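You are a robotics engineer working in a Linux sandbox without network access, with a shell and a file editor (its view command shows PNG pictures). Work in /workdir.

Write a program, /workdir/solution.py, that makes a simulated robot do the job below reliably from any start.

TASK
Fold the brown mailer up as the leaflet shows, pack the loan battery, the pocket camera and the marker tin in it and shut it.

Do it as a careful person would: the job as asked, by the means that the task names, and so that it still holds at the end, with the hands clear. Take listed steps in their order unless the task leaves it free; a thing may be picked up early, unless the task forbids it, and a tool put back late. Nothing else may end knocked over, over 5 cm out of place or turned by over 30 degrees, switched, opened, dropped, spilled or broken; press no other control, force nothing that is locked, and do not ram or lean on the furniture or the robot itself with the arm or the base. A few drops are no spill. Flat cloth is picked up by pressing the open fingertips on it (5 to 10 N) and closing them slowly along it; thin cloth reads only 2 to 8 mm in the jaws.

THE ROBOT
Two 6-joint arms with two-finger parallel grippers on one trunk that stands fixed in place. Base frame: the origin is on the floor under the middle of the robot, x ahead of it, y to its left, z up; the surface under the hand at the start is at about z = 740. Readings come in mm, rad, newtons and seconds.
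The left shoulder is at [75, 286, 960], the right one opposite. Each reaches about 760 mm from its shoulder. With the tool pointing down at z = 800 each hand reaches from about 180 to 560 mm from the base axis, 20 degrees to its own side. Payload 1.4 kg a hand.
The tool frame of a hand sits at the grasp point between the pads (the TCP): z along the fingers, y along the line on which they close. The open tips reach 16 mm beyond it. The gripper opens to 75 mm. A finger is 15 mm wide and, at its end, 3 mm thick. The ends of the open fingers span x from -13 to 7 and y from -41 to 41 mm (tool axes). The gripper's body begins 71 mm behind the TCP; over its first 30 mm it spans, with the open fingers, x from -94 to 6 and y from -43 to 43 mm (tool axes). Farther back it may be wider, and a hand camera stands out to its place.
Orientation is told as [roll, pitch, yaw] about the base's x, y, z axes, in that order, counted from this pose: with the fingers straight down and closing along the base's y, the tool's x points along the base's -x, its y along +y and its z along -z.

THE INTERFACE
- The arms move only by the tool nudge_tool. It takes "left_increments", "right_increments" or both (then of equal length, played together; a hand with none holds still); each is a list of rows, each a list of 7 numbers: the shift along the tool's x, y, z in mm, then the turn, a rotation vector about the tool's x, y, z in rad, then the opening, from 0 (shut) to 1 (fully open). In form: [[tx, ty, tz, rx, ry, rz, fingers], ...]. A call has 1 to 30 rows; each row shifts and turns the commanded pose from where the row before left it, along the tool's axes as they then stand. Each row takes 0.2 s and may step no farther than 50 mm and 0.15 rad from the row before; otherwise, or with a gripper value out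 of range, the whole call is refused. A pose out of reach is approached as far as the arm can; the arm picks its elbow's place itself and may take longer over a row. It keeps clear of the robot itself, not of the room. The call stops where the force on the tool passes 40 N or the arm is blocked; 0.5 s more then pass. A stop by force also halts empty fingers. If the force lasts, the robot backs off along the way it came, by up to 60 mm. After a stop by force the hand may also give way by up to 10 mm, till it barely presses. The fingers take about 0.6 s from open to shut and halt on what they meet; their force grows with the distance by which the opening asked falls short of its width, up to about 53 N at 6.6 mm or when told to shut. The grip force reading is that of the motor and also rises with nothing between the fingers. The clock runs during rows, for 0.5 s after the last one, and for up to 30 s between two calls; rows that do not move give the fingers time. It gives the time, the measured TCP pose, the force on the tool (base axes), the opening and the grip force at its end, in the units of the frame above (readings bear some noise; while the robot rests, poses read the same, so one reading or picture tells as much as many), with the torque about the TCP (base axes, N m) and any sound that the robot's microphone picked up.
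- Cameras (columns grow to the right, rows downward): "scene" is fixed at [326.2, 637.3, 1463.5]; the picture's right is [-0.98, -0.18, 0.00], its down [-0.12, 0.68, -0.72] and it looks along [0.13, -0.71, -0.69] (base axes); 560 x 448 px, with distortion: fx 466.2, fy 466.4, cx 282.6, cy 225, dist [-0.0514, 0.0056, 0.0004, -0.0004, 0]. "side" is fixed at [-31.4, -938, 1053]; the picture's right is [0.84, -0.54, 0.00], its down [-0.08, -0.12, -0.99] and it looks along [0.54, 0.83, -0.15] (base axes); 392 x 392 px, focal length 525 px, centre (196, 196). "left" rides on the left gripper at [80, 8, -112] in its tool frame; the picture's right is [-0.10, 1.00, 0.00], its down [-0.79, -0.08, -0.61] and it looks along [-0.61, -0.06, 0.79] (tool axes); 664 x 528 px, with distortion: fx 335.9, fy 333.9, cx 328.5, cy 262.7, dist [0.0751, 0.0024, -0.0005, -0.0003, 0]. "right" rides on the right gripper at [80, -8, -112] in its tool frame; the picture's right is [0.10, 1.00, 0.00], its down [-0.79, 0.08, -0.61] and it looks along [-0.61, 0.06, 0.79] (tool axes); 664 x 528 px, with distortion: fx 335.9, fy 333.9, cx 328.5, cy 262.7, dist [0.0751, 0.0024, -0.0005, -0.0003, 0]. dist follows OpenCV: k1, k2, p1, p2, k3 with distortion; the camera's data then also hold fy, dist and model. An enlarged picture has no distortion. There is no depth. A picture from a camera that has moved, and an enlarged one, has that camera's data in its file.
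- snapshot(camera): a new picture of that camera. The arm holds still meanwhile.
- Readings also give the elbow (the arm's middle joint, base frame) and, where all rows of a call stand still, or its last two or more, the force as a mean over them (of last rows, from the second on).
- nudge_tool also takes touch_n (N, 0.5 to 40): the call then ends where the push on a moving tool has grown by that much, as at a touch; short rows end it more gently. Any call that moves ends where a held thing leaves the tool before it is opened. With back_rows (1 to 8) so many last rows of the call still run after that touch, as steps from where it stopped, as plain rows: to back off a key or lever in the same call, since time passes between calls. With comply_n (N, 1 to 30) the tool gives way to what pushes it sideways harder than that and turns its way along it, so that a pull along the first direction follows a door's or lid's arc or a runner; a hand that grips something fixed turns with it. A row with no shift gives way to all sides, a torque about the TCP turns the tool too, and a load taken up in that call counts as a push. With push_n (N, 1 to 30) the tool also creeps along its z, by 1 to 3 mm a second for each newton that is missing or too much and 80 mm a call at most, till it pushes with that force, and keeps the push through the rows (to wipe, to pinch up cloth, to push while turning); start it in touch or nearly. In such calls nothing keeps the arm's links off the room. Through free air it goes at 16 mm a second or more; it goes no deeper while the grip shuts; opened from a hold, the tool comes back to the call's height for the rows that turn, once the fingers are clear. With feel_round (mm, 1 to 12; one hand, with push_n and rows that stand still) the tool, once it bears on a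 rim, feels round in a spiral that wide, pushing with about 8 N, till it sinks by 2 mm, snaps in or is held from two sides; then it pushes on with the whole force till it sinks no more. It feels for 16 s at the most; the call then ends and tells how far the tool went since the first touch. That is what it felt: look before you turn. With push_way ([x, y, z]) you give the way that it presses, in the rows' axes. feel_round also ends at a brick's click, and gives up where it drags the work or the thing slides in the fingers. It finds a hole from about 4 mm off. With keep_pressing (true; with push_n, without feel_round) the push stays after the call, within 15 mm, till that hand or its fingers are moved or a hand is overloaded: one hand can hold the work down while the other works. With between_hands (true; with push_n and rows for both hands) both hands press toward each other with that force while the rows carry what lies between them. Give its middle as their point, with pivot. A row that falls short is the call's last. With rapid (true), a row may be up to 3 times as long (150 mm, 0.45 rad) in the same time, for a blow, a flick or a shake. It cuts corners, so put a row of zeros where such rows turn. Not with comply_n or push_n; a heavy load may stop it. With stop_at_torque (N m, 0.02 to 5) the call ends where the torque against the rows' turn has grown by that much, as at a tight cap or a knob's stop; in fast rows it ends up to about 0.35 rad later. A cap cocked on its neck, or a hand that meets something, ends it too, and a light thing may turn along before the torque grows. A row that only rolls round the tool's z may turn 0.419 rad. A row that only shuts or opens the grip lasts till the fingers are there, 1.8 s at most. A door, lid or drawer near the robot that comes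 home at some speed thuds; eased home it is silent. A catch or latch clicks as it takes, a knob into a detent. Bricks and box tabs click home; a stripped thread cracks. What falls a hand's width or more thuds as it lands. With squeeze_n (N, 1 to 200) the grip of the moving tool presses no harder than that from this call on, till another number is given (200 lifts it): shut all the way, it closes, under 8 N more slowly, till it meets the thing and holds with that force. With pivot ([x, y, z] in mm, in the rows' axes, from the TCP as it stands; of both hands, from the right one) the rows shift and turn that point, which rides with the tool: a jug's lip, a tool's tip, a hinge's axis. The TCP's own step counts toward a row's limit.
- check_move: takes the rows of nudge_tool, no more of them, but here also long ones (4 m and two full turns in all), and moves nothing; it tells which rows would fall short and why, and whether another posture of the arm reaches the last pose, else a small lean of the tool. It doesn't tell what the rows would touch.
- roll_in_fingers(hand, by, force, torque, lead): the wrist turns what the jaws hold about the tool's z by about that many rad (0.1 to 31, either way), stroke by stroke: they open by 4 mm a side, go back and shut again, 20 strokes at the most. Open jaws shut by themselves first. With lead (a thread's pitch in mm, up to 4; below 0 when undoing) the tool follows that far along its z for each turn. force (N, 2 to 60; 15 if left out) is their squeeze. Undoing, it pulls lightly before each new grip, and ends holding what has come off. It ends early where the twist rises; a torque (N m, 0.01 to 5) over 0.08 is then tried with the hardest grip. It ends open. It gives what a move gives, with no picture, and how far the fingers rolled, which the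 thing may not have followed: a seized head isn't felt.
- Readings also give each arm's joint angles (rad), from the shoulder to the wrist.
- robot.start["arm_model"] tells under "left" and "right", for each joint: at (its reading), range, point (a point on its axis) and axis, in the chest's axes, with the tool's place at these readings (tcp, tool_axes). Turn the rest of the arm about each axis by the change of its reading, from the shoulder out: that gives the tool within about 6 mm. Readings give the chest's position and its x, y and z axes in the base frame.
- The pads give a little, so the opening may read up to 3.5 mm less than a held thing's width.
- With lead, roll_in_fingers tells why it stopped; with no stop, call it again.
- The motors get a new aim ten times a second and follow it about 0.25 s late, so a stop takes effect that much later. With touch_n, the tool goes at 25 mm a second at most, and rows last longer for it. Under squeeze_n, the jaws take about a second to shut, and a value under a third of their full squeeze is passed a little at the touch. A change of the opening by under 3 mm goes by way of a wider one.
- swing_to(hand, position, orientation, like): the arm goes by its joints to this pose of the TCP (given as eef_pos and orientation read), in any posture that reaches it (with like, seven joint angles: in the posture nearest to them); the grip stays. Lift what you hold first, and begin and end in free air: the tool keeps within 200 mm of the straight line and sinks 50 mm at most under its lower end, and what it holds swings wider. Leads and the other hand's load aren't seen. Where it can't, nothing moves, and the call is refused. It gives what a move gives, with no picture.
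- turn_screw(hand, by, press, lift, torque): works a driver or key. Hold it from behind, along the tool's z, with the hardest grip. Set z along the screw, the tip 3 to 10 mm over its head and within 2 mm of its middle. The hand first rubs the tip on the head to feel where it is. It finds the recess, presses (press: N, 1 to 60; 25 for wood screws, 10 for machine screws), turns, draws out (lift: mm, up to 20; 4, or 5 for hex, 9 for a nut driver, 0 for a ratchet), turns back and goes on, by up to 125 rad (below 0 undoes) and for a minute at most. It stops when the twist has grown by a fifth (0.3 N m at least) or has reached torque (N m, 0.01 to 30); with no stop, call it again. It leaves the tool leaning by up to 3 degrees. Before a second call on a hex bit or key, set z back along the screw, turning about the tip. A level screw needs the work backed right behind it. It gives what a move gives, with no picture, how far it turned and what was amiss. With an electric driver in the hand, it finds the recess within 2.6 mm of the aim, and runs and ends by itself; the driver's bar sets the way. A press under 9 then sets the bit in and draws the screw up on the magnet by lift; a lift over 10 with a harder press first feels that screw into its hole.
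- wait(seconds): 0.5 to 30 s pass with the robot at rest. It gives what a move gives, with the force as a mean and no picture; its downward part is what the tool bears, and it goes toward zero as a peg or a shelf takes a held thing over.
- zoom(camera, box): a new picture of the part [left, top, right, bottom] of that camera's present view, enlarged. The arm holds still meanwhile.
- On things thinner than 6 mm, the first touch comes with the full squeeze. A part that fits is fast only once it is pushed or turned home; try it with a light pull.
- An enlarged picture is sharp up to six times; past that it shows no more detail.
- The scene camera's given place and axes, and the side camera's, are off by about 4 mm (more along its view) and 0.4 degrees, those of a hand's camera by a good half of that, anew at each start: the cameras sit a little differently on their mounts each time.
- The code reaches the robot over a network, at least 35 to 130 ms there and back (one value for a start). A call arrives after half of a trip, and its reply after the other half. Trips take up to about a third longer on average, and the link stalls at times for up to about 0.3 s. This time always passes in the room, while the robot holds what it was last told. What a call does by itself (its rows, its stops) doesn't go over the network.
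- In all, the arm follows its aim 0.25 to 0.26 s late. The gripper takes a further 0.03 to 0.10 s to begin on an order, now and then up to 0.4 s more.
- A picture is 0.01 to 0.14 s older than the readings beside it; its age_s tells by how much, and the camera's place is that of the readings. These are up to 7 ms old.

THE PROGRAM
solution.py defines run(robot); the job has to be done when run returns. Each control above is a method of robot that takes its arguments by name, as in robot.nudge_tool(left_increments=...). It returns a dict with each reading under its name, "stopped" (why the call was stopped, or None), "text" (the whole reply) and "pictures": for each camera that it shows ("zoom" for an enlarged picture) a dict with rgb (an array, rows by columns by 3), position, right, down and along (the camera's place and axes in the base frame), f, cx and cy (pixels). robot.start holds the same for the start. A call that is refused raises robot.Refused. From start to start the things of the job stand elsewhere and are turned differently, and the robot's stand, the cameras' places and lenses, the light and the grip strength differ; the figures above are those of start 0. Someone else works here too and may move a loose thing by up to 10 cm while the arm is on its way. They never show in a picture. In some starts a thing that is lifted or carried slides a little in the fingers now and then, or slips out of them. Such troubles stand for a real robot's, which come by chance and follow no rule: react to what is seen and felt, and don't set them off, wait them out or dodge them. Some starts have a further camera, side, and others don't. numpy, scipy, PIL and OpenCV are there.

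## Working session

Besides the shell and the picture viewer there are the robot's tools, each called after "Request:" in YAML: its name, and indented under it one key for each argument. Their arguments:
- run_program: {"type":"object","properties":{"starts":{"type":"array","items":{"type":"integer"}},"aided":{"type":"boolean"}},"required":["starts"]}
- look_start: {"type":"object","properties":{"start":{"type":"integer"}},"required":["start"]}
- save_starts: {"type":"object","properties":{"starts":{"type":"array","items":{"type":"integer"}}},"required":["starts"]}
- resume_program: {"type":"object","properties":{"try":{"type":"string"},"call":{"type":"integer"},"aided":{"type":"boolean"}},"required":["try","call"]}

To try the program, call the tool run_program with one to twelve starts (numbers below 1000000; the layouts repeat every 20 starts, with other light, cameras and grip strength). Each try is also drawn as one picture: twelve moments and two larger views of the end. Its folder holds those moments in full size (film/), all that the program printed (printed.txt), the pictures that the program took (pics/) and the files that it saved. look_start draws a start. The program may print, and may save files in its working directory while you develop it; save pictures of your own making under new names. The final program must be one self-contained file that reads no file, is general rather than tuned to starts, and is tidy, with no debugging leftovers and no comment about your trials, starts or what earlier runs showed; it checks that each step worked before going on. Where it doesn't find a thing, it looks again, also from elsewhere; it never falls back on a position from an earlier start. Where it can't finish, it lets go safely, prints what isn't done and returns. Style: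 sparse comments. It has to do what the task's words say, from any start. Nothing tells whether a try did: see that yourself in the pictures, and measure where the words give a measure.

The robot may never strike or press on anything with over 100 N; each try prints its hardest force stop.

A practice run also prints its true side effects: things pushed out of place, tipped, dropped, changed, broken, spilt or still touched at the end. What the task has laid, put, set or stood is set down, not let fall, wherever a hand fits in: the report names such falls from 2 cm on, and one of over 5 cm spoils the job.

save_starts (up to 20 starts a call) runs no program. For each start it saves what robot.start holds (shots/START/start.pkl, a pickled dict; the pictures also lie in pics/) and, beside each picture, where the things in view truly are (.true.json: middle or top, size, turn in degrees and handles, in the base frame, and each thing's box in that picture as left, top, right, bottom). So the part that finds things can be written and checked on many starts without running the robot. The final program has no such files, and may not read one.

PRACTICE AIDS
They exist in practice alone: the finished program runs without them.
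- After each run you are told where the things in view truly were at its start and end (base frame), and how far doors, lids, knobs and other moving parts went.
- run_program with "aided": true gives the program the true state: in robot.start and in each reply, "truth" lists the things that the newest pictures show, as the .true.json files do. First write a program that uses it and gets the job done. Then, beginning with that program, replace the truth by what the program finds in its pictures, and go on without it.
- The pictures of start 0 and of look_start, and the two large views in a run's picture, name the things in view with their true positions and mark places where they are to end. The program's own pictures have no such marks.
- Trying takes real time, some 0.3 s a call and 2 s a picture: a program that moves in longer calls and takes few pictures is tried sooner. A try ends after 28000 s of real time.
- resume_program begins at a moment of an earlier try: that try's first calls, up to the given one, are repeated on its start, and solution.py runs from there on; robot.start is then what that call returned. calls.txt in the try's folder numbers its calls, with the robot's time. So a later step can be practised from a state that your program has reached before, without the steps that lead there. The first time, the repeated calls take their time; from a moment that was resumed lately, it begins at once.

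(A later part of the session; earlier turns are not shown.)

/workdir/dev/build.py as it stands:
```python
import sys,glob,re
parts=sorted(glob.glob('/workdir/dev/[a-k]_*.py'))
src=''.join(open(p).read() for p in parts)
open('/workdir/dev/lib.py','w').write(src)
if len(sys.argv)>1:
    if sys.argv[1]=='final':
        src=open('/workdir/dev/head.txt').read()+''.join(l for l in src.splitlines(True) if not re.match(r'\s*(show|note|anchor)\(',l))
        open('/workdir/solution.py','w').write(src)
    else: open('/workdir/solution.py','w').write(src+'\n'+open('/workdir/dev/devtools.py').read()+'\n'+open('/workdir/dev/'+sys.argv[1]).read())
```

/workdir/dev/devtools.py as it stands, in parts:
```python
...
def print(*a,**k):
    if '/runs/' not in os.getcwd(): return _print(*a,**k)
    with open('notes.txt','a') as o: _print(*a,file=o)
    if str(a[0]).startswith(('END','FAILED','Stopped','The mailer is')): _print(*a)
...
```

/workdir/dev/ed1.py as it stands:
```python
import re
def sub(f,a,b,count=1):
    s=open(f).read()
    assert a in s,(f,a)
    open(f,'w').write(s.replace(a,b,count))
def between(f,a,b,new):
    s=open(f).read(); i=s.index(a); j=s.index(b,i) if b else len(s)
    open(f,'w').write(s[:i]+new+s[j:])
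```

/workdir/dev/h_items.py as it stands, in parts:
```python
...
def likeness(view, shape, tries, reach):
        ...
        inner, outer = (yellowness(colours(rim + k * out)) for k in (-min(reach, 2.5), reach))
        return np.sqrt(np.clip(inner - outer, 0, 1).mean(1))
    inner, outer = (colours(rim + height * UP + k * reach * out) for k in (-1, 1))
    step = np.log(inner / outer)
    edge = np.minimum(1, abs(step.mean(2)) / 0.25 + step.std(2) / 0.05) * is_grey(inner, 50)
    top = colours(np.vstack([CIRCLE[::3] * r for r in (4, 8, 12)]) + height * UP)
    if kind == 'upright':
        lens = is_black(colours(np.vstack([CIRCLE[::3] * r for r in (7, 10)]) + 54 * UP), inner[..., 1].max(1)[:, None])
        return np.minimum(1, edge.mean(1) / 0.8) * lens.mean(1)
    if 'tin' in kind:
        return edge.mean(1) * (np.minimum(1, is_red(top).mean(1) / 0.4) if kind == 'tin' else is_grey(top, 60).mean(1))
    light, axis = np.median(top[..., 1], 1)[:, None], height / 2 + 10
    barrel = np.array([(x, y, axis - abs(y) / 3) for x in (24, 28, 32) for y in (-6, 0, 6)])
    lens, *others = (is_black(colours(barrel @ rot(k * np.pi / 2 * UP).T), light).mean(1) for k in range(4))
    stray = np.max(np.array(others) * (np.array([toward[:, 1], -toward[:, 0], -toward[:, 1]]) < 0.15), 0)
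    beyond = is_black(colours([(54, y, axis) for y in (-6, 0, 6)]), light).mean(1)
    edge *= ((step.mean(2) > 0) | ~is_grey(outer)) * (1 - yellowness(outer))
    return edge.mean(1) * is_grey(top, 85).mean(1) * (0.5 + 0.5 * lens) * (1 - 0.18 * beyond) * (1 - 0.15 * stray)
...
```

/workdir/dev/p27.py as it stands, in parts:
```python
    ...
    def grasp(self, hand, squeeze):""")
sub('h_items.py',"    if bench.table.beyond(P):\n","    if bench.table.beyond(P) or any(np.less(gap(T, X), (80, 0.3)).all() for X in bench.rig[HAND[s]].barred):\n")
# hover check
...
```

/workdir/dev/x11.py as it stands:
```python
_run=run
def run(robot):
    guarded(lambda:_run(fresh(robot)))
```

```bash
cd /workdir/dev; cat > p28.py <<'E'
from ed1 import sub, between
sub('h_items.py',"        return np.minimum(1, edge.mean(1) / 0.8) * lens.mean(1)\n","        return (np.minimum(1, edge.mean(1) / 0.8) * lens.mean(1)) ** 2\n")
E
python3 p28.py; cat i_fold.py; cat devtools.py; grep -h "raised\|astride" ../runs/074_*/notes.txt | head -20; ls ../runs | tail -30
```

```text
# ---------------------------------------------------------------- folding

LID_ATTITUDE = (78, 76, -90)
FRONT_ATTITUDE = (45, 38, 45)
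EAR_KEYS = {'front': ((-18, 25, 33, -80), (20, 28, 35, -80), (60, 55, 45, -80), (110, 75, 57, -90), (148, 80, 60, -90)),
            'back': ((-18, 95, 48, -90), (45, 75, 50, -90), (100, 58, 57, -90), (148, 50, 58, -90))}
CATCHES = ((30, 2.6), (5, 3.6), (22, 3.0), (-12, 4.0))
ROLL_FROM_RAISED = ((35, 15, 55), (50, 25, 48), (65, 32, 42), (80, 40, 35), (90, 50, 25), (90, 60, 10))
ROLL_FROM_FLAT = ((25, 0, 62), (37, 0, 56), (50, 0, 50), (65, 2, 43), (80, 5, 36), (90, 15, 30), (90, 30, 25), (90, 45, 18),
                  (90, 60, 10))


def rolled(angles, s):
    return angles['top' + MARK[s]] + angles['inner' + MARK[s]]


def hold_flap(bench, s, force=15):
    bench.hold(s, (135, -8), (85, 42, -70), 45, 0.0, force)


def straddle(bench, s):
    """Holds the box with the fingers wide apart, so that it cannot turn."""
    bench.hold(s, (100, 1), (0, 37, 0), 90, 0.92)


def catch_flap(bench, s, v, force):
    """Pushes on a side flap's edge and carries it up by friction, till the crease of the wall top gives."""
    def at(angle, radius):
        out, up = way(angle)
        return bench.tip(s, (95.7 + radius * out, v, radius * up), (0, 0, 0))

    def press(angle, along, lift=0.0):
        out, up = way(angle)
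        return bench.push(s, -along * out - lift * up, 0, lift * out - along * up)
    bench.bring(s, at(0, 115), 0.0, 12)
    bench.go(s, -2 * UP, (at(0, 108.5), press(0, force, -2)), step=12)
    keys = (5, 107, force), (15, 105, force), (22, 103, 2.6), (30, 99, 2.3), (40, 93, 2)
    bench.go(s, *[(at(a, r), press(a, f, 0.3)) for a, r, f in keys], step=4)
    bench.go(s, (at(25, 112), FREE), at(25, 135), step=10)
    bench.angles['top' + MARK[s]] = 10


def lift_flap(bench, s, *holder):
    def act():
        bench.hold(-s, *holder)
        bench.catches += 1
        catch_flap(bench, s, *CATCHES[bench.catches % len(CATCHES)])
    bench.ensure('lift a side flap', lambda a: rolled(a, s) > 12, act, {'top' + MARK[s]: (0, 50)}, 12,
                 due=rolled(bench.angles, s) < 20)


def pinch_flap(bench, s):
    """Takes hold of a raised side flap; returns the hand's pose."""
    T = bench.tip(s, (174, 0, 27), (90, 45, -90))
    bench.bring(s, T @ pose(p=[0, 0, -35]), 0.8, 10)
    bench.go(s, T, step=12)
    bench.pinch(s, 50)
    return T


def beside_lid(bench, s):
    bench.bring(s, bench.tip(s, (155, 152, 32), LID_ATTITUDE), 0.0, 25, 60)


def slip_under_lid(bench, s):
    far = np.interp(bench.place[0, 3], (425, 447), (175, 153))
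    bench.go(s, *[bench.tip(s, (u, min(v, far), 32), LID_ATTITUDE) for u, v in ((125, 168), (90, 175), (62, 175))], step=12)


def prop_up(bench, s):
    """One hand tilts the blank about its front edge, so that the other can slip its fingers under the lid."""
    pinch = pinch_flap(bench, s)

    def tilted(angle, back=0.0, lift=0.0):
        turned = about(apply(bench.place, [0, -103, 0]), bench.place[:3, 0] * np.radians(angle)) @ pinch
        return shifted(turned, bench.push(s, 0, -back, lift))
    beside_lid(bench, -s)
    bench.go(s, tilted(29, 10, 10), step=8, turn=0.05)
    show(bench, 'lifted')
    slip_under_lid(bench, -s)
    bench.go(s, tilted(14, 10), tilted(8), step=6, turn=0.04)
    bench.go(s, 0.7, tilted(8) @ pose(p=[0, 0, -60]), step=12)
    show(bench, 'propped')


def under_lid(bench, s, crease, angle, force=0.0):
    """The pose and push with which the fingers turn the lid, and all up to the crease, about that crease."""
    if crease == 'front':
        return bench.behind(s, 'lid', {crease: angle}, (60, 155), LID_ATTITUDE, force, 'front')
    T, push = bench.behind(s, 'lid', {crease: angle}, (60, np.interp(angle, (60, 110), (158, 136))), LID_ATTITUDE, force)
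    return shifted(T, max(0, TABLE + 32 - apply(T, TIP)[2]) * UP), push


def bend_by_lid(bench, s, crease, start, most, end, force, seconds):
    bench.go(s, *[under_lid(bench, s, crease, a, force) for a in range(start, most + 1, 4)], step=13)
    show(bench, crease + ' over')
    bench.rig.wait(seconds)
    bench.go(s, *[under_lid(bench, s, crease, a) for a in np.linspace(most - 8, end, 10)], step=16)


def start_creases(bench, s):
    """Gives the front and the back crease a first bend, so that the walls stand off the table. The fingers stay under the lid."""
    lift_flap(bench, -s, (10, 22), (85, 50, -90))
    prop_up(bench, -s)
    if bench.angles['front'] < 15:
        bench.hold(-s, (-10, -71), (62, 26, 25))
        bend_by_lid(bench, s, 'front', 18, 80, 15, 0.5, 5)
        bench.angles['front'] = 33
    bench.hold(-s, *BASE_HOLD, 50)
    bend_by_lid(bench, s, 'back', 34, 82, 18, 0.9, 3)
    bench.angles.update({'back': 38, 'wing' + MARK[s]: 19})
    bench.holds[s] = 'lid'
    bench.shift(-s, 20, -15, 40)


def raise_back(bench, s):
    if s not in bench.holds and bench.angles['back'] < 30:
        start_creases(bench, s)
    hold_flap(bench, -s)
    if s not in bench.holds:
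        beside_lid(bench, s)
        slip_under_lid(bench, s)
    bend_by_lid(bench, s, 'back', min(70, int(bench.angles['back'])), 160, 72, 0.9, 25)
    bench.angles.update(back=88, lid=6)
    bench.shift(s, 120, 0, 0)


def through(keys):
    """Rows of numbers that lead from the first key through the others in small steps."""
    keys = np.array(keys, float)
    return np.vstack([np.linspace(a, b, int(np.ceil(abs(b - a).max() / 8)) + 1)[1:] for a, b in zip(keys, keys[1:])])


def swing(bench, s, panel, spot, keys, force=0.0, step=8):
    """Follows a panel round its crease with the shut fingers. Keys are (angle, heading, lean, twist)."""
    bench.go(s, *[bench.behind(s, panel, {**bench.angles, panel: angle}, spot, attitude, force)
                  for angle, *attitude in through(keys)], step=step)


def raise_front(bench, s, u=-80):
    """Takes the front wall up by its edge, then over by its face."""
    bench.hold(-s, (122, 15), (55, 44, -55), 45)
    start = min(bench.angles['front'], 62)
    points = apply(inv(bench.place) @ bench.tip(s, (u, 0, 0), FRONT_ATTITUDE), FINGERS)
    rise = min(17.0, 51.7 * way(start)[1] - 6)
    ahead = points[abs(points[:, 2] - rise) < 2, 1].max()

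    def at(angle, radius, press=0.0, lift=0.0):
        out, up = way(angle)
        return (bench.tip(s, (u, -51 - radius * out - ahead, radius * up - rise), FRONT_ATTITUDE),
                bench.push(s, 0, press * out + lift * up, lift * out - press * up))
    bench.bring(s, at(start - 2, 68)[0], 0.0, 20)
    bench.go(s, at(start, 51.7, 1.2, 0.2), *[at(a, 51.7, 0.8, 1.2) for a in np.arange(start + 8, 71, 8)], step=6)
    swing(bench, s, 'front', (u, -92), ((70, *FRONT_ATTITUDE), (160, *FRONT_ATTITUDE)), 2.6, 6)
    show(bench, 'front over')
    bench.rig.wait(25)
    swing(bench, s, 'front', (u, -92), ((160, *FRONT_ATTITUDE), (70, *FRONT_ATTITUDE)), 0, 14)
    bench.angles['front'] = 88


def bend_wing(bench, s, goal):
    """Pinches a wing and turns it to an angle, from where it springs part of the way back."""
    name, lid = 'wing' + MARK[s], panel_frames(bench.angles)['lid']
    start = max(bench.angles[name], -5)

    def at(angle, radius=13):
        out, up = way(angle)
        point = apply(lid, [87.4 + radius * out, 150, CARD / 2 + radius * up])
        return bench.tip(s, point, (90 - angle, 66 if goal > 0 else 52, 0), (-2, 0, 15.6))
    bench.bring(s, at(start, 58), 0.7, 10)
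    bench.go(s, at(start), step=15)
    bench.pinch(s)
    bench.go(s, *[at(a) for a in np.linspace(start, goal, 8)])
    end = bench.angles[name] = start + 0.6 * (goal - start)
    bench.go(s, at(end), 0.25, at(end, 62))


def fold_ear(bench, s, wall):
    straddle(bench, -s)
    panel, keys = wall + ' ear' + MARK[s], EAR_KEYS[wall]
    spot = (129, 65 if wall == 'back' else -65)
    first = bench.behind(s, panel, {**bench.angles, panel: keys[0][0]}, spot, keys[0][1:])[0]
    bench.bring(s, shifted(first, bench.push(s, 45, 0, 8)), 0.0, 20, 70)
    bench.go(s, first, step=12)
    swing(bench, s, panel, spot, keys, 0.4)
    show(bench, panel + ' over')
    bench.rig.wait(8)
    swing(bench, s, panel, spot, (keys[-1], keys[-2], (80, *keys[-2][1:])))
    bench.angles[panel] = 85
    bench.shift(s, 55, 0, 25)


def square_wall(bench, s, wall):
    """Pushes the front or the back wall upright."""
    straddle(bench, -s)
    panel, spot, attitude = ('front', (55, -92), FRONT_ATTITUDE) if wall == 'front' else ('lid', (55, 125), LID_ATTITUDE)
    first = bench.behind(s, panel, {wall: min(66, bench.angles[wall] - 12)}, spot, attitude)[0]
    aside = shifted(first, bench.push(s, 120, 0, 0) if wall == 'back' else 45 * UP)
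    bench.bring(s, aside, 0.0, 0, 90)
    bench.go(s, first)
    bench.go(s, *[bench.behind(s, panel, {wall: a}, spot, attitude, f) for a, f in ((80, 0.4), (88, 1.0), (94, 1.6))], step=4)
    show(bench, wall + ' pushed')
    bench.rig.wait(4)
    bench.go(s, (first, FREE), aside, step=15)
    bench.angles[wall] = 86


def on_side(outer, turned, radius, off=0.0):
    """A point at some distance along the inner wall and off its outer face, and that face's normal."""
    F = panel_frames({'outer+': outer, 'top+': min(turned, 90), 'inner+': max(turned - 90, 0)})['inner+']
    return apply(F, [152.6 + radius, -8, CARD / 2 - off]), -F[:3, 2]


def astride(outward):
    return 0, 35, 0, outward


BASE_HOLD = ((42, -3), (60, 35, 5))


def raise_side(bench, s):
    """Pinches the inner wall and pulls the outer wall up by it."""
    def at(outer, turned):
        return bench.tip(s, on_side(outer, turned, 32)[0], astride(90 - outer - turned))
    if bench.angles['outer' + MARK[s]] < 10:
        lift_flap(bench, s, *BASE_HOLD)
    bench.hold(-s, *BASE_HOLD)
    start = max(0, bench.angles['outer' + MARK[s]] - 5)
    bench.bring(s, at(start, 45 - start * 0.4) @ pose(p=[0, 0, -35]), 0.7, 10)
    bench.go(s, at(start, 45 - start * 0.4), step=12)
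    bench.pinch(s)
    bench.go(s, *[at(a, 45 - a * 0.4) for a in np.linspace(start, 90, 10)], step=8)
    show(bench, 'raised')
    bench.go(s, at(70, 15), at(55, 20), step=10)
    bench.go(s, 0.5, at(55, 20) @ pose(p=[0, 0, -45]))
    bench.angles['outer' + MARK[s]] = 40


def rolling(bench, s, outer, turned, outward, spare=None, force=1.3):
    point, normal = on_side(outer, turned, np.interp(turned, (30, 60), (36, 31)), 1.5 if spare else 3.5)
    width = 0 if spare is None else max(0, (96.5 + spare - point[0]) / way(outward)[0])
    return (bench.tip(s, point, astride(outward), (0, width / 2 + 1.2, 15.6)), width / 75,
            bench.push(s, *(-force * normal - [0.4, 0, 0])))


def roll_side(bench, s, keys):
    """The leading finger rolls the inner wall over, the other comes down outside; the jaws shut and draw the tab home."""
    rig, hand = bench.rig, HAND[s]
    bench.go(s, *[rolling(bench, s, *k) for k in keys], step=7)
    show(bench, 'over')
    bench.go(s, rolling(bench, s, 90, 62, 10, 20), step=3)
    bench.go(s, rolling(bench, s, 90, 66, 27, 20), rolling(bench, s, 90, 78, 26, 4, 1.6), step=3, turn=0.06)
    show(bench, 'astride', hand)
    bench.go(s, *[rolling(bench, s, 90, turned, outward, 3.5, 2.0)
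                  for turned, outward in ((90, 22), (105, 16), (120, 11), (133, 7), (146, 4), (158, 2))], step=5)
    show(bench, 'down', hand)
    shut, clicks = bench.tip(s, (93.5, -5, 19), astride(0)), rig.clicks
    rig.play({hand: rig.line(hand, (shut, 0.12, FREE), step=3) + [(shut, 0.0, FREE)] * 8}, squeeze_n=50)
    for pull in (0, 6, 10):
        if rig.width(hand) > 8:
            rig.play({hand: [(shut, 0.0, pull * UP)] * 8})
    show(bench, 'shut %.1f %s' % (rig.width(hand), bench.reached(s)), hand)
    rig.play({hand: [(shut, 0.0, -f * UP) for f in (0, 0, 0, 4, 8, 11, 14, 16, 18, 18)]}, squeeze_n=8)
    show(bench, 'drawn %.1f %s' % (rig.width(hand), bench.reached(s)), hand)
    bench.go(s, (bench.tip(s, (93.5, -5, bench.reached(s)[2]), astride(0)), FREE), 0.25)
    bench.shift(s, 0, -12, 60)
    bench.angles.update({'outer' + MARK[s]: 80, 'top' + MARK[s]: 80, 'inner' + MARK[s]: 80})
    if rig.clicks > clicks:
        locked(bench, s)


def locked(bench, s):
    names = [name + MARK[s] for name in ('outer', 'top', 'inner', 'front ear', 'back ear')]
    bench.angles.update(dict.fromkeys(names, 90.0))
    bench.locked += names


def clamp(bench, s, v=-18, height=32, lean=46, press=8):
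    """Holds the box by a finished side wall."""
    if bench.holds.get(s) != height:
        bench.bring(s, bench.tip(s, (93.5, v, height), (0, lean, 0)), 0.35, 72 - height)
        bench.rig.grasp(HAND[s], 25)
        bench.go(s, -press * UP)
        bench.holds[s] = height


def unclamp(bench, s):
    if s in bench.holds:
        bench.go(s, FREE, 0.3)
        bench.shift(s, 0, -12, 60)


def ready_to_roll(angles, s, raised_by):
    return angles['outer' + MARK[s]] > raised_by or rolled(angles, s) > 58


def roll_raised_side(bench, s):
    """Rolls a side that stands off the table; one that is half rolled already is met where its inner wall is."""
    keys, turned = ROLL_FROM_RAISED, rolled(bench.angles, s)
    if turned > 58:
        outer = np.linspace(np.clip(bench.angles['outer' + MARK[s]] - 12, 0, 50), 90, 7)
        turned = np.interp(outer, (70, 90), (min(turned - 8, 88), 62))
        keys = np.column_stack([outer, turned, np.interp(outer + turned, (50, 120, 140, 150), (55, 35, 25, 10))])
    bench.bring(s, shifted(rolling(bench, s, *keys[0])[0], bench.push(s, 25, 0, -3)), 0.0, 25, 60)
    roll_side(bench, s, keys)


def first_side(bench, s):
    bench.ensure('raise the first side wall', lambda a: ready_to_roll(a, s, 28), lambda: raise_side(bench, s), side_ranges(s, 70, 60))
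    bench.hold(-s, *BASE_HOLD)
    roll_raised_side(bench, s)


def second_side(bench, s):
    """The other hand tilts the box by its finished wall, so that the fingers get under the flat flap."""
    clamp(bench, -s, -5, 16, 35, 16)
    if ready_to_roll(bench.angles, s, 35):
        return roll_raised_side(bench, s)
    flat, first = bench.rig[HAND[-s]].target, rolling(bench, s, 16, 0, 66)[0]
    bench.bring(s, shifted(first, bench.push(s, 50, 0, 0)), 0.0, 20, 80)
    bench.go(-s, FREE, about(apply(bench.place, [-96.5 * s, 0, 0]), -s * bench.place[:3, 1] * np.radians(13)) @ flat, turn=0.04)
    show(bench, 'tilted')
    bench.go(s, first, step=12)
    bench.go(-s, flat, -16 * UP, turn=0.04)
    show(bench, 'under')
    roll_side(bench, s, ROLL_FROM_FLAT)


def side_ranges(s, outer, turned):
    return {'outer' + MARK[s]: (0, outer), 'top' + MARK[s]: (0, turned)}


def fold_back(bench, s):
    wing = 'wing' + MARK[s]
    bench.ensure('start the front and back creases', lambda a: a['front'] > 14 and a['back'] > 22, lambda: start_creases(bench, s),
                 {'front': (0, 60), 'back': (0, 70), wing: (0, 50), 'top' + MARK[-s]: (0, 50)}, 4)
    bench.ensure('raise the back wall', lambda a: a['back'] > 78, lambda: raise_back(bench, s), {'back': (20, 110), wing: (0, 50)})


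def straighten_wing(bench, s):
    straddle(bench, -s)
    bend_wing(bench, s, -14)


def fold_front_and_ears(bench, s):
    wing = 'wing' + MARK[s]
    bench.ensure('raise the front wall', lambda a: a['front'] > 78, lambda: raise_front(bench, s), {'front': (0, 115)})
    bench.angles[wing] = np.clip(bench.angles[wing], 12, 24)
    bench.ensure('straighten the wing', lambda a: a[wing] < 9, lambda: straighten_wing(bench, s), {wing: (-25, 50)}, 2, False)
    for side in (s, -s):
        for wall in ('front', 'back'):
            ear = wall + ' ear' + MARK[side]
            bench.ensure(f'fold the {HAND[side]} {wall} ear', lambda a: a[ear] > 70, lambda: fold_ear(bench, side, wall),
                         {wall: (65, 105), ear: (0, 120)})
        if side == s:
            straddle(bench, s)
            bench.shift(-s, 0, -40, 70)
    for wall in ('front', 'back'):
        bench.ensure(f'square the {wall} wall', lambda a: a[wall] > 85, lambda: square_wall(bench, -s, wall),
                     {wall: (65, 105)}, 2, False)
    bench.shift(s, 0, -40, 70)
    bench.inspect()


def fold_sides(bench, s):
    for side, act in ((-s, first_side), (s, second_side)):
        outer = 'outer' + MARK[side]
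        bench.ensure(f'lock the {HAND[side]} side wall', lambda a: outer in bench.locked, lambda: act(bench, side),
                     side_ranges(side, 95, 180), 5, False)
        if bench.angles[outer] < 82 or rolled(bench.angles, side) < 165:
            raise Unfinished(f'could not lock the {HAND[side]} side wall')
        locked(bench, side)
        if side == -s:
            bench.shift(s, 25, -8, 50)
            bench.shift(s, 65, -4, 30)
    unclamp(bench, -s)
import pickle, time, os, copy, glob
np.set_printoptions(precision=1,suppress=True,linewidth=200)
DRY=False; SHOW=True; HELP=False
_print=print
def print(*a,**k):
    if '/runs/' not in os.getcwd(): return _print(*a,**k)
    with open('notes.txt','a') as o: _print(*a,file=o)
    if str(a[0]).startswith(('END','FAILED','Stopped','The mailer is')): _print(*a)
class Spy:
    """dev wrapper: counts calls, logs pictures and replies"""
    def __init__(s,robot,n=0):
        s.r=robot; s.start=robot.start; s.Refused=robot.Refused; s.n=n; s.tag=''; s.truth={}; s.note(robot.start); s.k=0; s.t=0
    def note(s,r):
        for t in r.get('truth') or []: s.truth[t['name']]=dict(t,n=s.n)
    def __getattr__(s,k):
        def f(**a):
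            r=getattr(s.r,k)(**a); s.n+=1; s.note(r); s.t=r.get('time',s.t)
            with open('calls.pk','ab') as o: pickle.dump((s.n,k,a,{x:y for x,y in r.items() if x not in('pictures','truth')}),o)
            for c,p in r.get('pictures',{}).items():
                p=dict(p,rgb=cv2.imencode('.jpg',p['rgb'],[cv2.IMWRITE_JPEG_QUALITY,97,cv2.IMWRITE_JPEG_SAMPLING_FACTOR,cv2.IMWRITE_JPEG_SAMPLING_FACTOR_444])[1])
                with open('log.pk','ab') as o: pickle.dump(dict(cam=a.get('camera',c),pic=p,tag=f'{s.n} {s.tag}',truth=r.get('truth'),n=s.n),o)
                s.k+=1
            if r.get('heard'): print('   HEARD',s.n,r['heard'])
            for l in r.get('text','').split('\n'):
                if 'out of reach' in l: print('   SHORT',s.n,l[:200])
            return r
        return f
SPY=[None]
def note(*a):
    if not DRY: print('  ',SPY[0].n if SPY[0] else '',*a)
_look=Rig.look
def look(self,*a):
    v=_look(self,*a); v.n=self.robot.n; v.camera=a[0]
    with open('views.pk','ab') as o: pickle.dump((v.n,v.place,self.gains[a[0]]),o)
    return v
Rig.look=look
def freeze(o):
    if type(o).__name__ in ('Arm','Table'): return ('@',type(o).__name__,freeze(o.__dict__))
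    if type(o).__name__ in ('Rig','Spy'): return ('@@',)
    if isinstance(o,dict): return {k:freeze(v) for k,v in o.items() if k!='pictures'}
    if isinstance(o,(list,tuple)): return type(o)(freeze(v) for v in o)
    return o
def thaw(o,rig):
    if isinstance(o,tuple) and len(o) and isinstance(o[0],str) and o[0]=='@':
        c=globals()[o[1]]; x=c.__new__(c); x.__dict__.update(thaw(o[2],rig)); return x
    if isinstance(o,tuple) and len(o) and isinstance(o[0],str) and o[0]=='@@': return rig
    if isinstance(o,dict): return {k:thaw(v,rig) for k,v in o.items()}
    if isinstance(o,(list,tuple)): return type(o)(thaw(v,rig) for v in o)
    return o
def rundir(r):
    r=str(r).split('s'); return sorted(glob.glob(f'/workdir/runs/{int(r[0]):03d}_start'+(r[1] if r[1:] else '*')))[0]
def save(b,name=''):
    if DRY: return
    rig=b.rig; pickle.dump((rig.robot.n,freeze(rig.__dict__),freeze({k:v for k,v in b.__dict__.items() if k not in('rig','views')}),rig.robot.truth),open(f'ck_{rig.robot.n}.pkl','wb'))
    if name: print('CK',name,rig.robot.n,'t',rig.reply['time'])
def resume(robot,run,call):
    n,d,more,*truth=pickle.load(open(f'{rundir(run)}/ck_{call}.pkl','rb')); rig=Rig.__new__(Rig); rig.__dict__.update(thaw(d,rig)); rig.robot=SPY[0]=Spy(robot,n)
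    if truth: rig.robot.truth=truth[0]
    if hasattr(robot,'snapshot'): rig.robot.start=dict(robot.start,pictures=rig.robot.snapshot(camera='scene')['pictures'])
    b=Bench(rig,None); b.__dict__.update(thaw(more,rig)); return b
TN={'base':'','front':'front wall','back':'back wall','lid':'lid','tuck':'tuck flap'}
for _m,_s in(('+','right'),('-','left')):
    for _a,_b in (('front ear','front ear'),('back ear','back ear'),('outer','outer wall'),('top','wall top'),('inner','inner wall'),('wing','lid wing')): TN[_a+_m]=_s+' '+_b
TITEM={'battery':'loan battery','camera':'pocket camera','tin':'marker tin'}
def tangles(spy,age=10**6):
    return {k:spy.truth['brown mailer '+n]['now'] for k,n in TN.items() if n and 'brown mailer '+n in spy.truth and spy.truth['brown mailer '+n]['n']>=spy.n-age}
def tplace(spy,name='brown mailer'):
    t=spy.truth[name]; return planar(*t['centre'][:2],np.radians(t['yaw']))
def short(k): return k.replace('front ear','fe').replace('back ear','be').replace('outer','o').replace('inner','i').replace('top','t').replace('wing','w').replace('front','F').replace('back','B')
LAST={}
def changed(a):
    s=' '.join(f'{short(k)}={v:.0f}' for k,v in a.items() if abs(v-LAST.get(k,0))>1.5)
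    LAST.update({k:v for k,v in a.items() if abs(v-LAST.get(k,0))>1.5}); return s
def show(b,tag,cam='scene'):
    if DRY or not SHOW: return
    rig=b.rig; spy=rig.robot; spy.tag=str(tag)
    if cam=='scene': rig.look('scene',apply(b.place,[0,30,40]),230)
    else: rig.look(cam)
    spy.tag=''; t=spy.truth.get('brown mailer'); pos=''
    if t and t['n']==spy.n and hasattr(b,'off'):
        d=difference(inv(b.place)@b.off@tplace(spy)); pos=f"| {d[0]:.0f},{d[1]:.0f},{np.degrees(d[5]):.0f} tilt {t['tilt']}"
    print(f"   {spy.n} {tag}: ",changed(tangles(spy,0)),pos)
_track=track
def track(views,place,angles,ranges,locked):
    spy=SPY[0]; t0=time.process_time(); p,a=_track(views,place,angles,ranges,locked); b=BENCH[0]
    with open('tracks.pk','ab') as o: pickle.dump(dict(ns=[v.n for v in views],place=place,angles=angles,ranges=ranges,locked=list(locked),off=getattr(b,'off',None),truth=dict(spy.truth)),o)
    if 'brown mailer' not in spy.truth or not hasattr(b,'off'):
        print(f'  {spy.n} SEE',changed(a),np.r_[p[:2,3],np.degrees(yaw_of(p))]); return p,a
    T=b.off@tplace(spy); d=difference(inv(T)@p); ta=tangles(spy,len(views)); m=difference(inv(place)@T)
    def merged(x): return {k:(v+x.get('inner'+k[3:],0) if k[:3]=='top' else v) for k,v in x.items() if k[:5]!='inner' and k not in locked}
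    err={k:merged(a)[k]-v for k,v in merged({k:v for k,v in tangles(spy).items()}).items() if k in ta}
    bad=np.hypot(*d[:2])>4 or abs(d[5])>.035 or any(abs(x)>7 for x in err.values())
    print(f'  {spy.n} SEE',changed(ta),f'| moved {m[0]:.0f},{m[1]:.0f},{np.degrees(m[5]):.0f} | err {d[0]:.1f},{d[1]:.1f},{np.degrees(d[5]):.1f}',' '.join(f'{short(k)}:{x:+.0f}' for k,x in err.items() if abs(x)>2.5),f'{time.process_time()-t0:.1f}s t={spy.t:.0f}','TRACKBAD' if bad else '')
    if bad and HELP: return T,{**a,**{k:v for k,v in ta.items() if k not in locked}}
    return p,a
BENCH=[None]
_init=Bench.__init__
def init(self,*a): _init(self,*a); BENCH[0]=self
Bench.__init__=init
_inspect=Bench.inspect
def inspect(self,*a,**k):
    if DRY:
        for s in HAND:
            if s not in self.holds: self.watch(s)
        return
    _inspect(self,*a,**k); save(self)
Bench.inspect=inspect
def anchor(b):
    if 'brown mailer' in SPY[0].truth: b.off=b.place@inv(tplace(SPY[0])); note('off',difference(b.off)*[1,1,1,57,57,57])
def stash(b,*a):
    b.lead,b.first,b.second=a; return ''
def fresh(robot):
    SPY[0]=Spy(robot); return SPY[0]

def tthing(name):
    spy=SPY[0]; b=BENCH[0]
    if TITEM[name] not in spy.truth: return None
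    T=tplace(spy,TITEM[name])@(planar(0,0,-np.pi/2,0)@pose(p=[-9,0,0]) if name=='camera' else np.eye(4))
    return getattr(b,'off',np.eye(4))@T
_find=find_thing
def find_thing(b,view,name,*a):
    f=_find(b,view,name,*a); T=tthing(name); spy=SPY[0]
    if T is None:
        if f is not None: print('  ',view.n,'FOUND',name,f[0][:2,3],round(f[1],2))
        return f
    uv=view.project(T[:3,3]); inview=(uv>25).all() and (uv<np.array(view.rgb.shape[1::-1])-25).all()
    if f is None:
        if inview: print('  ',view.n,'MISSED',name,view.camera,uv)
    else:
        d=difference(inv(T)@f[0]); a=np.degrees(d[5]); a={'tin':0,'battery':(a+90)%180-90,'camera':a}[name]
        print('  ',view.n,'FOUND',name,view.camera,d[:2],round(a),round(f[1],2),f[2] if f[2]!=THINGS[name][0] else '','ITEMBAD' if np.hypot(*d[:2])>6 or abs(a)>8 else '')
    return f
def guarded(f):
    import traceback
    try: f()
    except (Unfinished,Mishap) as e: print('FAILED',str(e)[:80],'<'.join(x.name for x in traceback.extract_tb(e.__traceback__)[::-1][:5]))
    print('END t',SPY[0].t,'calls',SPY[0].n,'cpu',round(time.process_time()))
   287 raised:  fe+=89 be+=89 o+=86 t+=14 i+=0 | 0,3,1 tilt 0
   299 astride:  t+=71 | 1,0,-0 tilt 0
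   328 astride:  o-=87 t-=76 i-=11 | 1,2,1 tilt 0
   308 raised:  o+=85 t+=14 i+=1 | 2,1,0 tilt 0
   320 astride:  t+=71 | 1,1,-0 tilt 0
   349 astride:  t-=74 i-=11 | 2,1,0 tilt 0
   316 raised:  F=88 fe-=89 be-=89 o-=84 t-=15 i-=1 | -1,0,-0 tilt 0
   328 astride:  t-=72 | -1,1,0 tilt 0
   357 astride:  t+=73 i+=12 | -1,1,-0 tilt 0
   354 raised:  o+=85 t+=13 i+=2 | 1,1,-0 tilt 0
   366 astride:  t+=70 | 1,1,0 tilt 0
   395 astride:  t-=72 i-=12 | 0,2,0 tilt 0
   394 raised:  be+=89 o+=83 t+=18 i+=-1 | 1,0,-0 tilt 0
   406 astride:  t+=71 | 2,2,-1 tilt 0
   435 astride:  o-=86 t-=76 i-=12 | 1,2,0 tilt 0
   295 raised:  B=86 fe+=89 be+=89 o+=84 t+=15 i+=2 | 1,1,-0 tilt 0
   307 astride:  t+=69 | 2,3,-1 tilt 0
   336 astride:  t-=74 i-=11 | 1,2,0 tilt 0
   311 raised:  be+=89 o+=85 t+=11 i+=4 | 1,-1,0 tilt 0
   323 astride:  t+=70 | 2,0,1 tilt 0
074_start45
074_start47
074_start48
074_start49
074_start50
074_start54
074_start56
074_start75
075_start40
076_start40
077_start40
078_start100
078_start102
078_start105
078_start106
078_start109
078_start111
078_start112
078_start113
078_start115
078_start117
078_start118
078_start119
079_start111
079_start112
079_start115
079_start117
080_start111
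080_start112
080_start117
```

```bash
cd /workdir/dev; sed -i 's/lens.mean(1)) \*\* 2/lens.mean(1)) ** 3/' h_items.py; python3 build.py final; python3 lint.py; cat x11.py > x17.py; echo SHOW=False >> x17.py; python3 build.py x17.py; cd /workdir; python3 -c "import solution; print('ok')"; nproc; cat dev/d_rig.py | sed -n 1,400p | grep -n "def \|barred" 
```

```text
UNUSED global run
2439 lines; longest 136 []
ok
2
27:    def __init__(self, hand, start):
37:        self.barred = []
39:    def true(self, q, error=None, way=0.0):
44:    def solve(self, T):
52:    def way(self):
56:    def pose(self):
60:    def target(self):
63:    def row(self, T, grip, push):
78:    def __init__(self, robot):
88:    def __getitem__(self, hand):
91:    def read(self, reply):
97:    def play(self, paths, **options):
110:    def carry_on(self, paths, first):
125:    def wait(self, seconds):
128:    def settle(self, hand):
147:            arm.barred.append(arm.target)
151:    def line(self, hand, *stops, step=25, turn=0.11):
166:    def sweep(self, hand, goal, grip=None, start=None):
176:    def move(self, hand, *stops, **pace):
179:    def width(self, hand):
182:    def loaded(self, hand):
185:    def lower(self, hand):
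193:    def grasp(self, hand, squeeze):
198:    def look(self, camera, spot=None, radius=None):
214:    def calibrate(self, blank):
219:        def place(index, y):
222:        def miss(sighting, y):
245:def raised(T, height):
249:def tool_axes(z, x):
255:def leaning(heading, lean, twist=0.0):
260:def parked(hand):
```

Request:
run_program:
  starts: [121,123,124,127,128,130,134,136,125,126,133,138]

```text
start 121: the program ran to its end; ended at 1002 s after 470 calls; force stops 0; side effects: none; picture: runs/081_start121/film.png
truly, at the start (base frame, mm): brown mailer middle [422.0, -41.0, 741.0], turned -99.0 degrees; loan battery middle [448.0, 295.0, 753.0], turned 28.0 degrees; brown mailer inside top [426.0, -42.0, 742.0], turned -99.0 degrees; pocket camera middle [475.0, -259.0, 754.0], turned 62.0 degrees; marker tin middle [634.0, -215.0, 752.0], turned 43.0 degrees; brown mailer left front ear middle [365.0, 85.0, 741.0], turned to -0.0 degrees (shut 90.0, open 0.0); brown mailer front wall middle [346.0, -29.0, 741.0], turned to 0.0 degrees (shut 90.0, open 0.0); brown mailer right front ear middle [330.0, -144.0, 741.0], turned to -0.0 degrees (shut 90.0, open 0.0); brown mailer left outer wall middle [440.0, 80.0, 741.0], turned to -0.0 degrees (shut 90.0, open 0.0); brown mailer left wall top middle [445.0, 108.0, 741.0], turned to -0.0 degrees (shut 90.0, open 0.0); brown mailer right inner wall middle [395.0, -217.0, 741.0], turned to 0.0 degrees (shut 90.0, open 0.0); brown mailer right wall top middle [399.0, -189.0, 741.0], turned to -0.0 degrees (shut 90.0, open 0.0); brown mailer right outer wall middle [403.0, -162.0, 741.0], turned to -0.0 degrees (shut 90.0, open 0.0); brown mailer left inner wall middle [449.0, 135.0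, 741.0], turned to 0.0 degrees (shut 90.0, open 0.0); brown mailer right back ear middle [479.0, -166.0, 741.0], turned to 0.0 degrees (shut 90.0, open 0.0); brown mailer left back ear middle [514.0, 62.0, 741.0], turned to 0.0 degrees (shut 90.0, open 0.0)
truly, at the end (base frame, mm): brown mailer middle [411.0, 8.0, 741.0], turned -91.0 degrees; loan battery middle [414.0, 65.0, 755.0], turned 0.0 degrees; brown mailer inside top [415.0, 8.0, 742.0], turned -91.0 degrees; pocket camera middle [418.0, -51.0, 756.0], turned 91.0 degrees; marker tin middle [417.0, 8.0, 754.0], turned 44.0 degrees; marker block middle [464.0, -395.0, 752.0], turned 96.0 degrees; new filter middle [464.0, 425.0, 747.0], turned -90.0 degrees; marker block middle [409.0, -495.0, 752.0], turned 82.0 degrees; brown mailer left wall top middle [413.0, 102.0, 793.0], turned to 89.6 degrees (shut 90.0, open 0.0); brown mailer left front ear middle [381.0, 102.0, 768.0], turned to 89.4 degrees (shut 90.0, open 0.0); brown mailer left outer wall middle [413.0, 104.0, 767.0], turned to 89.5 degrees (shut 90.0, open 0.0); brown mailer right wall top middle [408.0, -86.0, 793.0], turned to 92.7 degrees (shut 90.0, open 0.0); brown mailer left inner wall middle [413.0, 99.0, 768.0], turned to 89.6 degrees (shut 90.0, open 0.0); brown mailer left lid wing middle [412.0, 95.0, 772.0], turned to 92.3 degrees (shut 90.0, open 0.0); brown mailer right front ear middle [377.0, -85.0, 768.0], turned to 89.4 degrees (shut 90.0, open 0.0); brown mailer right outer wall middle [408.0, -88.0, 767.0], turned to 89.5 degrees (shut 90.0, open 0.0)
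truly, parts that move: brown mailer left front ear turns from 90 (shut) to 0 (open) degrees: -0 at the start, -18 to 143.4 on the way, 89.4 at the end; brown mailer front wall turns from 90 (shut) to 0 (open) degrees: 0 at the start, 0 to 148.8 on the way, 84.1 at the end; brown mailer right front ear turns from 90 (shut) to 0 (open) degrees: -0 at the start, -18 to 144.5 on the way, 89.4 at the end; brown mailer left outer wall turns from 90 (shut) to 0 (open) degrees: -0 at the start, -0.3 to 90.5 on the way, 89.5 at the end; brown mailer left wall top turns from 90 (shut) to 0 (open) degrees: -0 at the start, -0.2 to 100.6 on the way, 89.6 at the end; brown mailer right inner wall turns from 90 (shut) to 0 (open) degrees: 0 at the start, 0 to 102.5 on the way, 86.5 at the end; brown mailer right wall top turns from 90 (shut) to 0 (open) degrees: -0 at the start, -0.1 to 100.5 on the way, 92.7 at the end; brown mailer right outer wall turns from 90 (shut) to 0 (open) degrees: -0 at the start, -0.1 to 90.5 on the way, 89.5 at the end
The mailer is folded, packed and shut.
END t 1002.1 calls 470 cpu 18

start 123: the program ran to its end; ended at 452 s after 228 calls; force stops 0; side effects: none; picture: runs/081_start123/film.png
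truly, at the start (base frame, mm): brown mailer middle [335.0, -80.0, 741.0], turned -114.0 degrees; loan battery middle [407.0, 199.0, 753.0], turned -57.0 degrees; brown mailer inside top [339.0, -81.0, 742.0], turned -114.0 degrees; pocket camera middle [372.0, -340.0, 754.0], turned -53.0 degrees; marker tin middle [532.0, -304.0, 752.0], turned -113.0 degrees; brown mailer left front ear middle [313.0, 57.0, 741.0], turned to -0.0 degrees (shut 90.0, open 0.0); brown mailer front wall middle [265.0, -48.0, 741.0], turned to 0.0 degrees (shut 90.0, open 0.0); brown mailer left outer wall middle [385.0, 32.0, 741.0], turned to -0.0 degrees (shut 90.0, open 0.0); brown mailer right inner wall middle [263.0, -242.0, 741.0], turned to -0.0 degrees (shut 90.0, open 0.0); brown mailer left wall top middle [396.0, 58.0, 741.0], turned to -0.0 degrees (shut 90.0, open 0.0); brown mailer right wall top middle [274.0, -217.0, 741.0], turned to -0.0 degrees (shut 90.0, open 0.0); brown mailer right outer wall middle [285.0, -191.0, 741.0], turned to -0.0 degrees (shut 90.0, open 0.0); brown mailer left inner wall middle [408.0, 83.0, 741.0], turned to -0.0 degrees (shut 90.0, open 0.0); brown mailer right back ear middle [357.0, -216.0, 741.0], turned to 0.0 degrees (shut 90.0, open 0.0); brown mailer right front ear middle [219.0, -154.0, 741.0], turned to -0.0 degrees (shut 90.0, open 0.0); brown mailer right lid wing middle [433.0, -240.0, 741.0], turned to 0.0 degrees (shut 90.0, open 0.0)
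truly, at the end (base frame, mm): brown mailer middle [344.0, -13.0, 741.0], turned -90.0 degrees; loan battery middle [258.0, 183.0, 753.0], turned -91.0 degrees; brown mailer inside top [348.0, -13.0, 742.0], turned -90.0 degrees; pocket camera middle [485.0, -330.0, 754.0], turned -94.0 degrees; marker tin middle [619.0, -299.0, 752.0], turned -113.0 degrees; new filter middle [364.0, 325.0, 747.0], turned -90.0 degrees; brown mailer right lid wing middle [392.0, -118.0, 844.0], turned to 16.7 degrees (shut 90.0, open 0.0); brown mailer right inner wall middle [345.0, -191.0, 741.0], turned to 0.1 degrees (shut 90.0, open 0.0); brown mailer left inner wall middle [343.0, 163.0, 751.0], turned to 2.5 degrees (shut 90.0, open 0.0); marker block middle [364.0, -495.0, 752.0], turned 96.0 degrees; brown mailer right wall top middle [345.0, -163.0, 741.0], turned to -0.1 degrees (shut 90.0, open 0.0); brown mailer left lid wing middle [396.0, 94.0, 844.0], turned to 0.0 degrees (shut 90.0, open 0.0); brown mailer right front ear middle [273.0, -129.0, 754.0], turned to 0.1 degrees (shut 90.0, open 0.0); brown mailer left wall top middle [343.0, 137.0, 742.0], turned to 17.4 degrees (shut 90.0, open 0.0); brown mailer right outer wall middle [345.0, -135.0, 741.0], turned to 0.0 degrees (shut 90.0, open 0.0); brown mailer right back ear middle [397.0, -128.0, 765.0], turned to -2.8 degrees (shut 90.0, open 0.0)
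truly, parts that move: brown mailer left front ear turns from 90 (shut) to 0 (open) degrees: -0 at the start, -0 to 3.4 on the way, 1.3 at the end; brown mailer front wall turns from 90 (shut) to 0 (open) degrees: 0 at the start, 0 to 75.2 on the way, 33.1 at the end; brown mailer left outer wall turns from 90 (shut) to 0 (open) degrees: -0 at the start, -0.1 to 6.8 on the way, -0 at the end; brown mailer right inner wall turns from 90 (shut) to 0 (open) degrees: -0 at the start, -0 to 0.2 on the way, 0.1 at the end; brown mailer left wall top turns from 90 (shut) to 0 (open) degrees: -0 at the start, -0.3 to 48.6 on the way, 17.4 at the end; brown mailer right wall top turns from 90 (shut) to 0 (open) degrees: -0 at the start, -0.1 to -0 on the way, -0.1 at the end; brown mailer right outer wall turns from 90 (shut) to 0 (open) degrees: -0 at the start, -0.5 to 0.6 on the way, 0 at the end; brown mailer left inner wall turns from 90 (shut) to 0 (open) degrees: -0 at the start, -0 to 16.2 on the way, 2.5 at the end
Stopped: could not make room for folding. Not done: make room at the sides; raise the front wall and fold the ears in; fold and lock the side walls; pack the battery, the camera and the tin; fold the wings; shut the lid.
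END t 451.6 calls 228 cpu 13

start 124: the program ran to its end; ended at 1382 s after 697 calls; force stops 0; side effects: none; picture: runs/081_start124/film.png
truly, at the start (base frame, mm): brown mailer middle [379.0, 39.0, 741.0], turned 132.0 degrees; loan battery middle [504.0, 325.0, 753.0], turned -26.0 degrees; brown mailer inside top [376.0, 36.0, 742.0], turned 132.0 degrees; pocket camera middle [469.0, -196.0, 754.0], turned -169.0 degrees; marker tin middle [398.0, -228.0, 752.0], turned 127.0 degrees; brown mailer right outer wall middle [297.0, 130.0, 741.0], turned to -0.0 degrees (shut 90.0, open 0.0); brown mailer right wall top middle [278.0, 151.0, 741.0], turned to -0.0 degrees (shut 90.0, open 0.0); brown mailer right back ear middle [246.0, 74.0, 741.0], turned to 0.0 degrees (shut 90.0, open 0.0); brown mailer right inner wall middle [260.0, 171.0, 741.0], turned to -0.0 degrees (shut 90.0, open 0.0); marker block middle [359.0, -495.0, 752.0], turned 82.0 degrees; brown mailer right front ear middle [358.0, 175.0, 741.0], turned to -0.0 degrees (shut 90.0, open 0.0); brown mailer back wall middle [322.0, -13.0, 741.0], turned to -0.0 degrees (shut 90.0, open 0.0); brown mailer front wall middle [436.0, 90.0, 741.0], turned to 0.0 degrees (shut 90.0, open 0.0); brown mailer right lid wing middle [193.0, 15.0, 741.0], turned to 0.0 degrees (shut 90.0, open 0.0); marker block middle [359.0, -595.0, 752.0], turned 6.0 degrees; marker block middle [414.0, -395.0, 752.0], turned 96.0 degrees
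truly, at the end (base frame, mm): brown mailer middle [405.0, 12.0, 741.0], turned -84.0 degrees; loan battery middle [393.0, 67.0, 755.0], turned 14.0 degrees; brown mailer inside top [409.0, 13.0, 742.0], turned -84.0 degrees; pocket camera middle [409.0, 14.0, 756.0], turned -84.0 degrees; marker tin middle [412.0, -42.0, 754.0], turned 120.0 degrees; marker block middle [414.0, -395.0, 752.0], turned 96.0 degrees; new filter middle [414.0, 425.0, 747.0], turned -90.0 degrees; marker block middle [359.0, -495.0, 752.0], turned 82.0 degrees; marker block middle [494.0, -395.0, 752.0], turned -174.0 degrees; brown mailer left wall top middle [395.0, 106.0, 793.0], turned to 93.7 degrees (shut 90.0, open 0.0); brown mailer left front ear middle [366.0, 102.0, 766.0], turned to 89.4 degrees (shut 90.0, open 0.0); lens hood middle [444.0, 585.0, 864.0], turned -90.0 degrees; brown mailer left outer wall middle [395.0, 108.0, 767.0], turned to 89.5 degrees (shut 90.0, open 0.0); brown mailer right wall top middle [415.0, -81.0, 793.0], turned to 94.8 degrees (shut 90.0, open 0.0); brown mailer left inner wall middle [396.0, 103.0, 767.0], turned to 85.5 degrees (shut 90.0, open 0.0); brown mailer left lid wing middle [396.0, 99.0, 772.0], turned to 92.5 degrees (shut 90.0, open 0.0)
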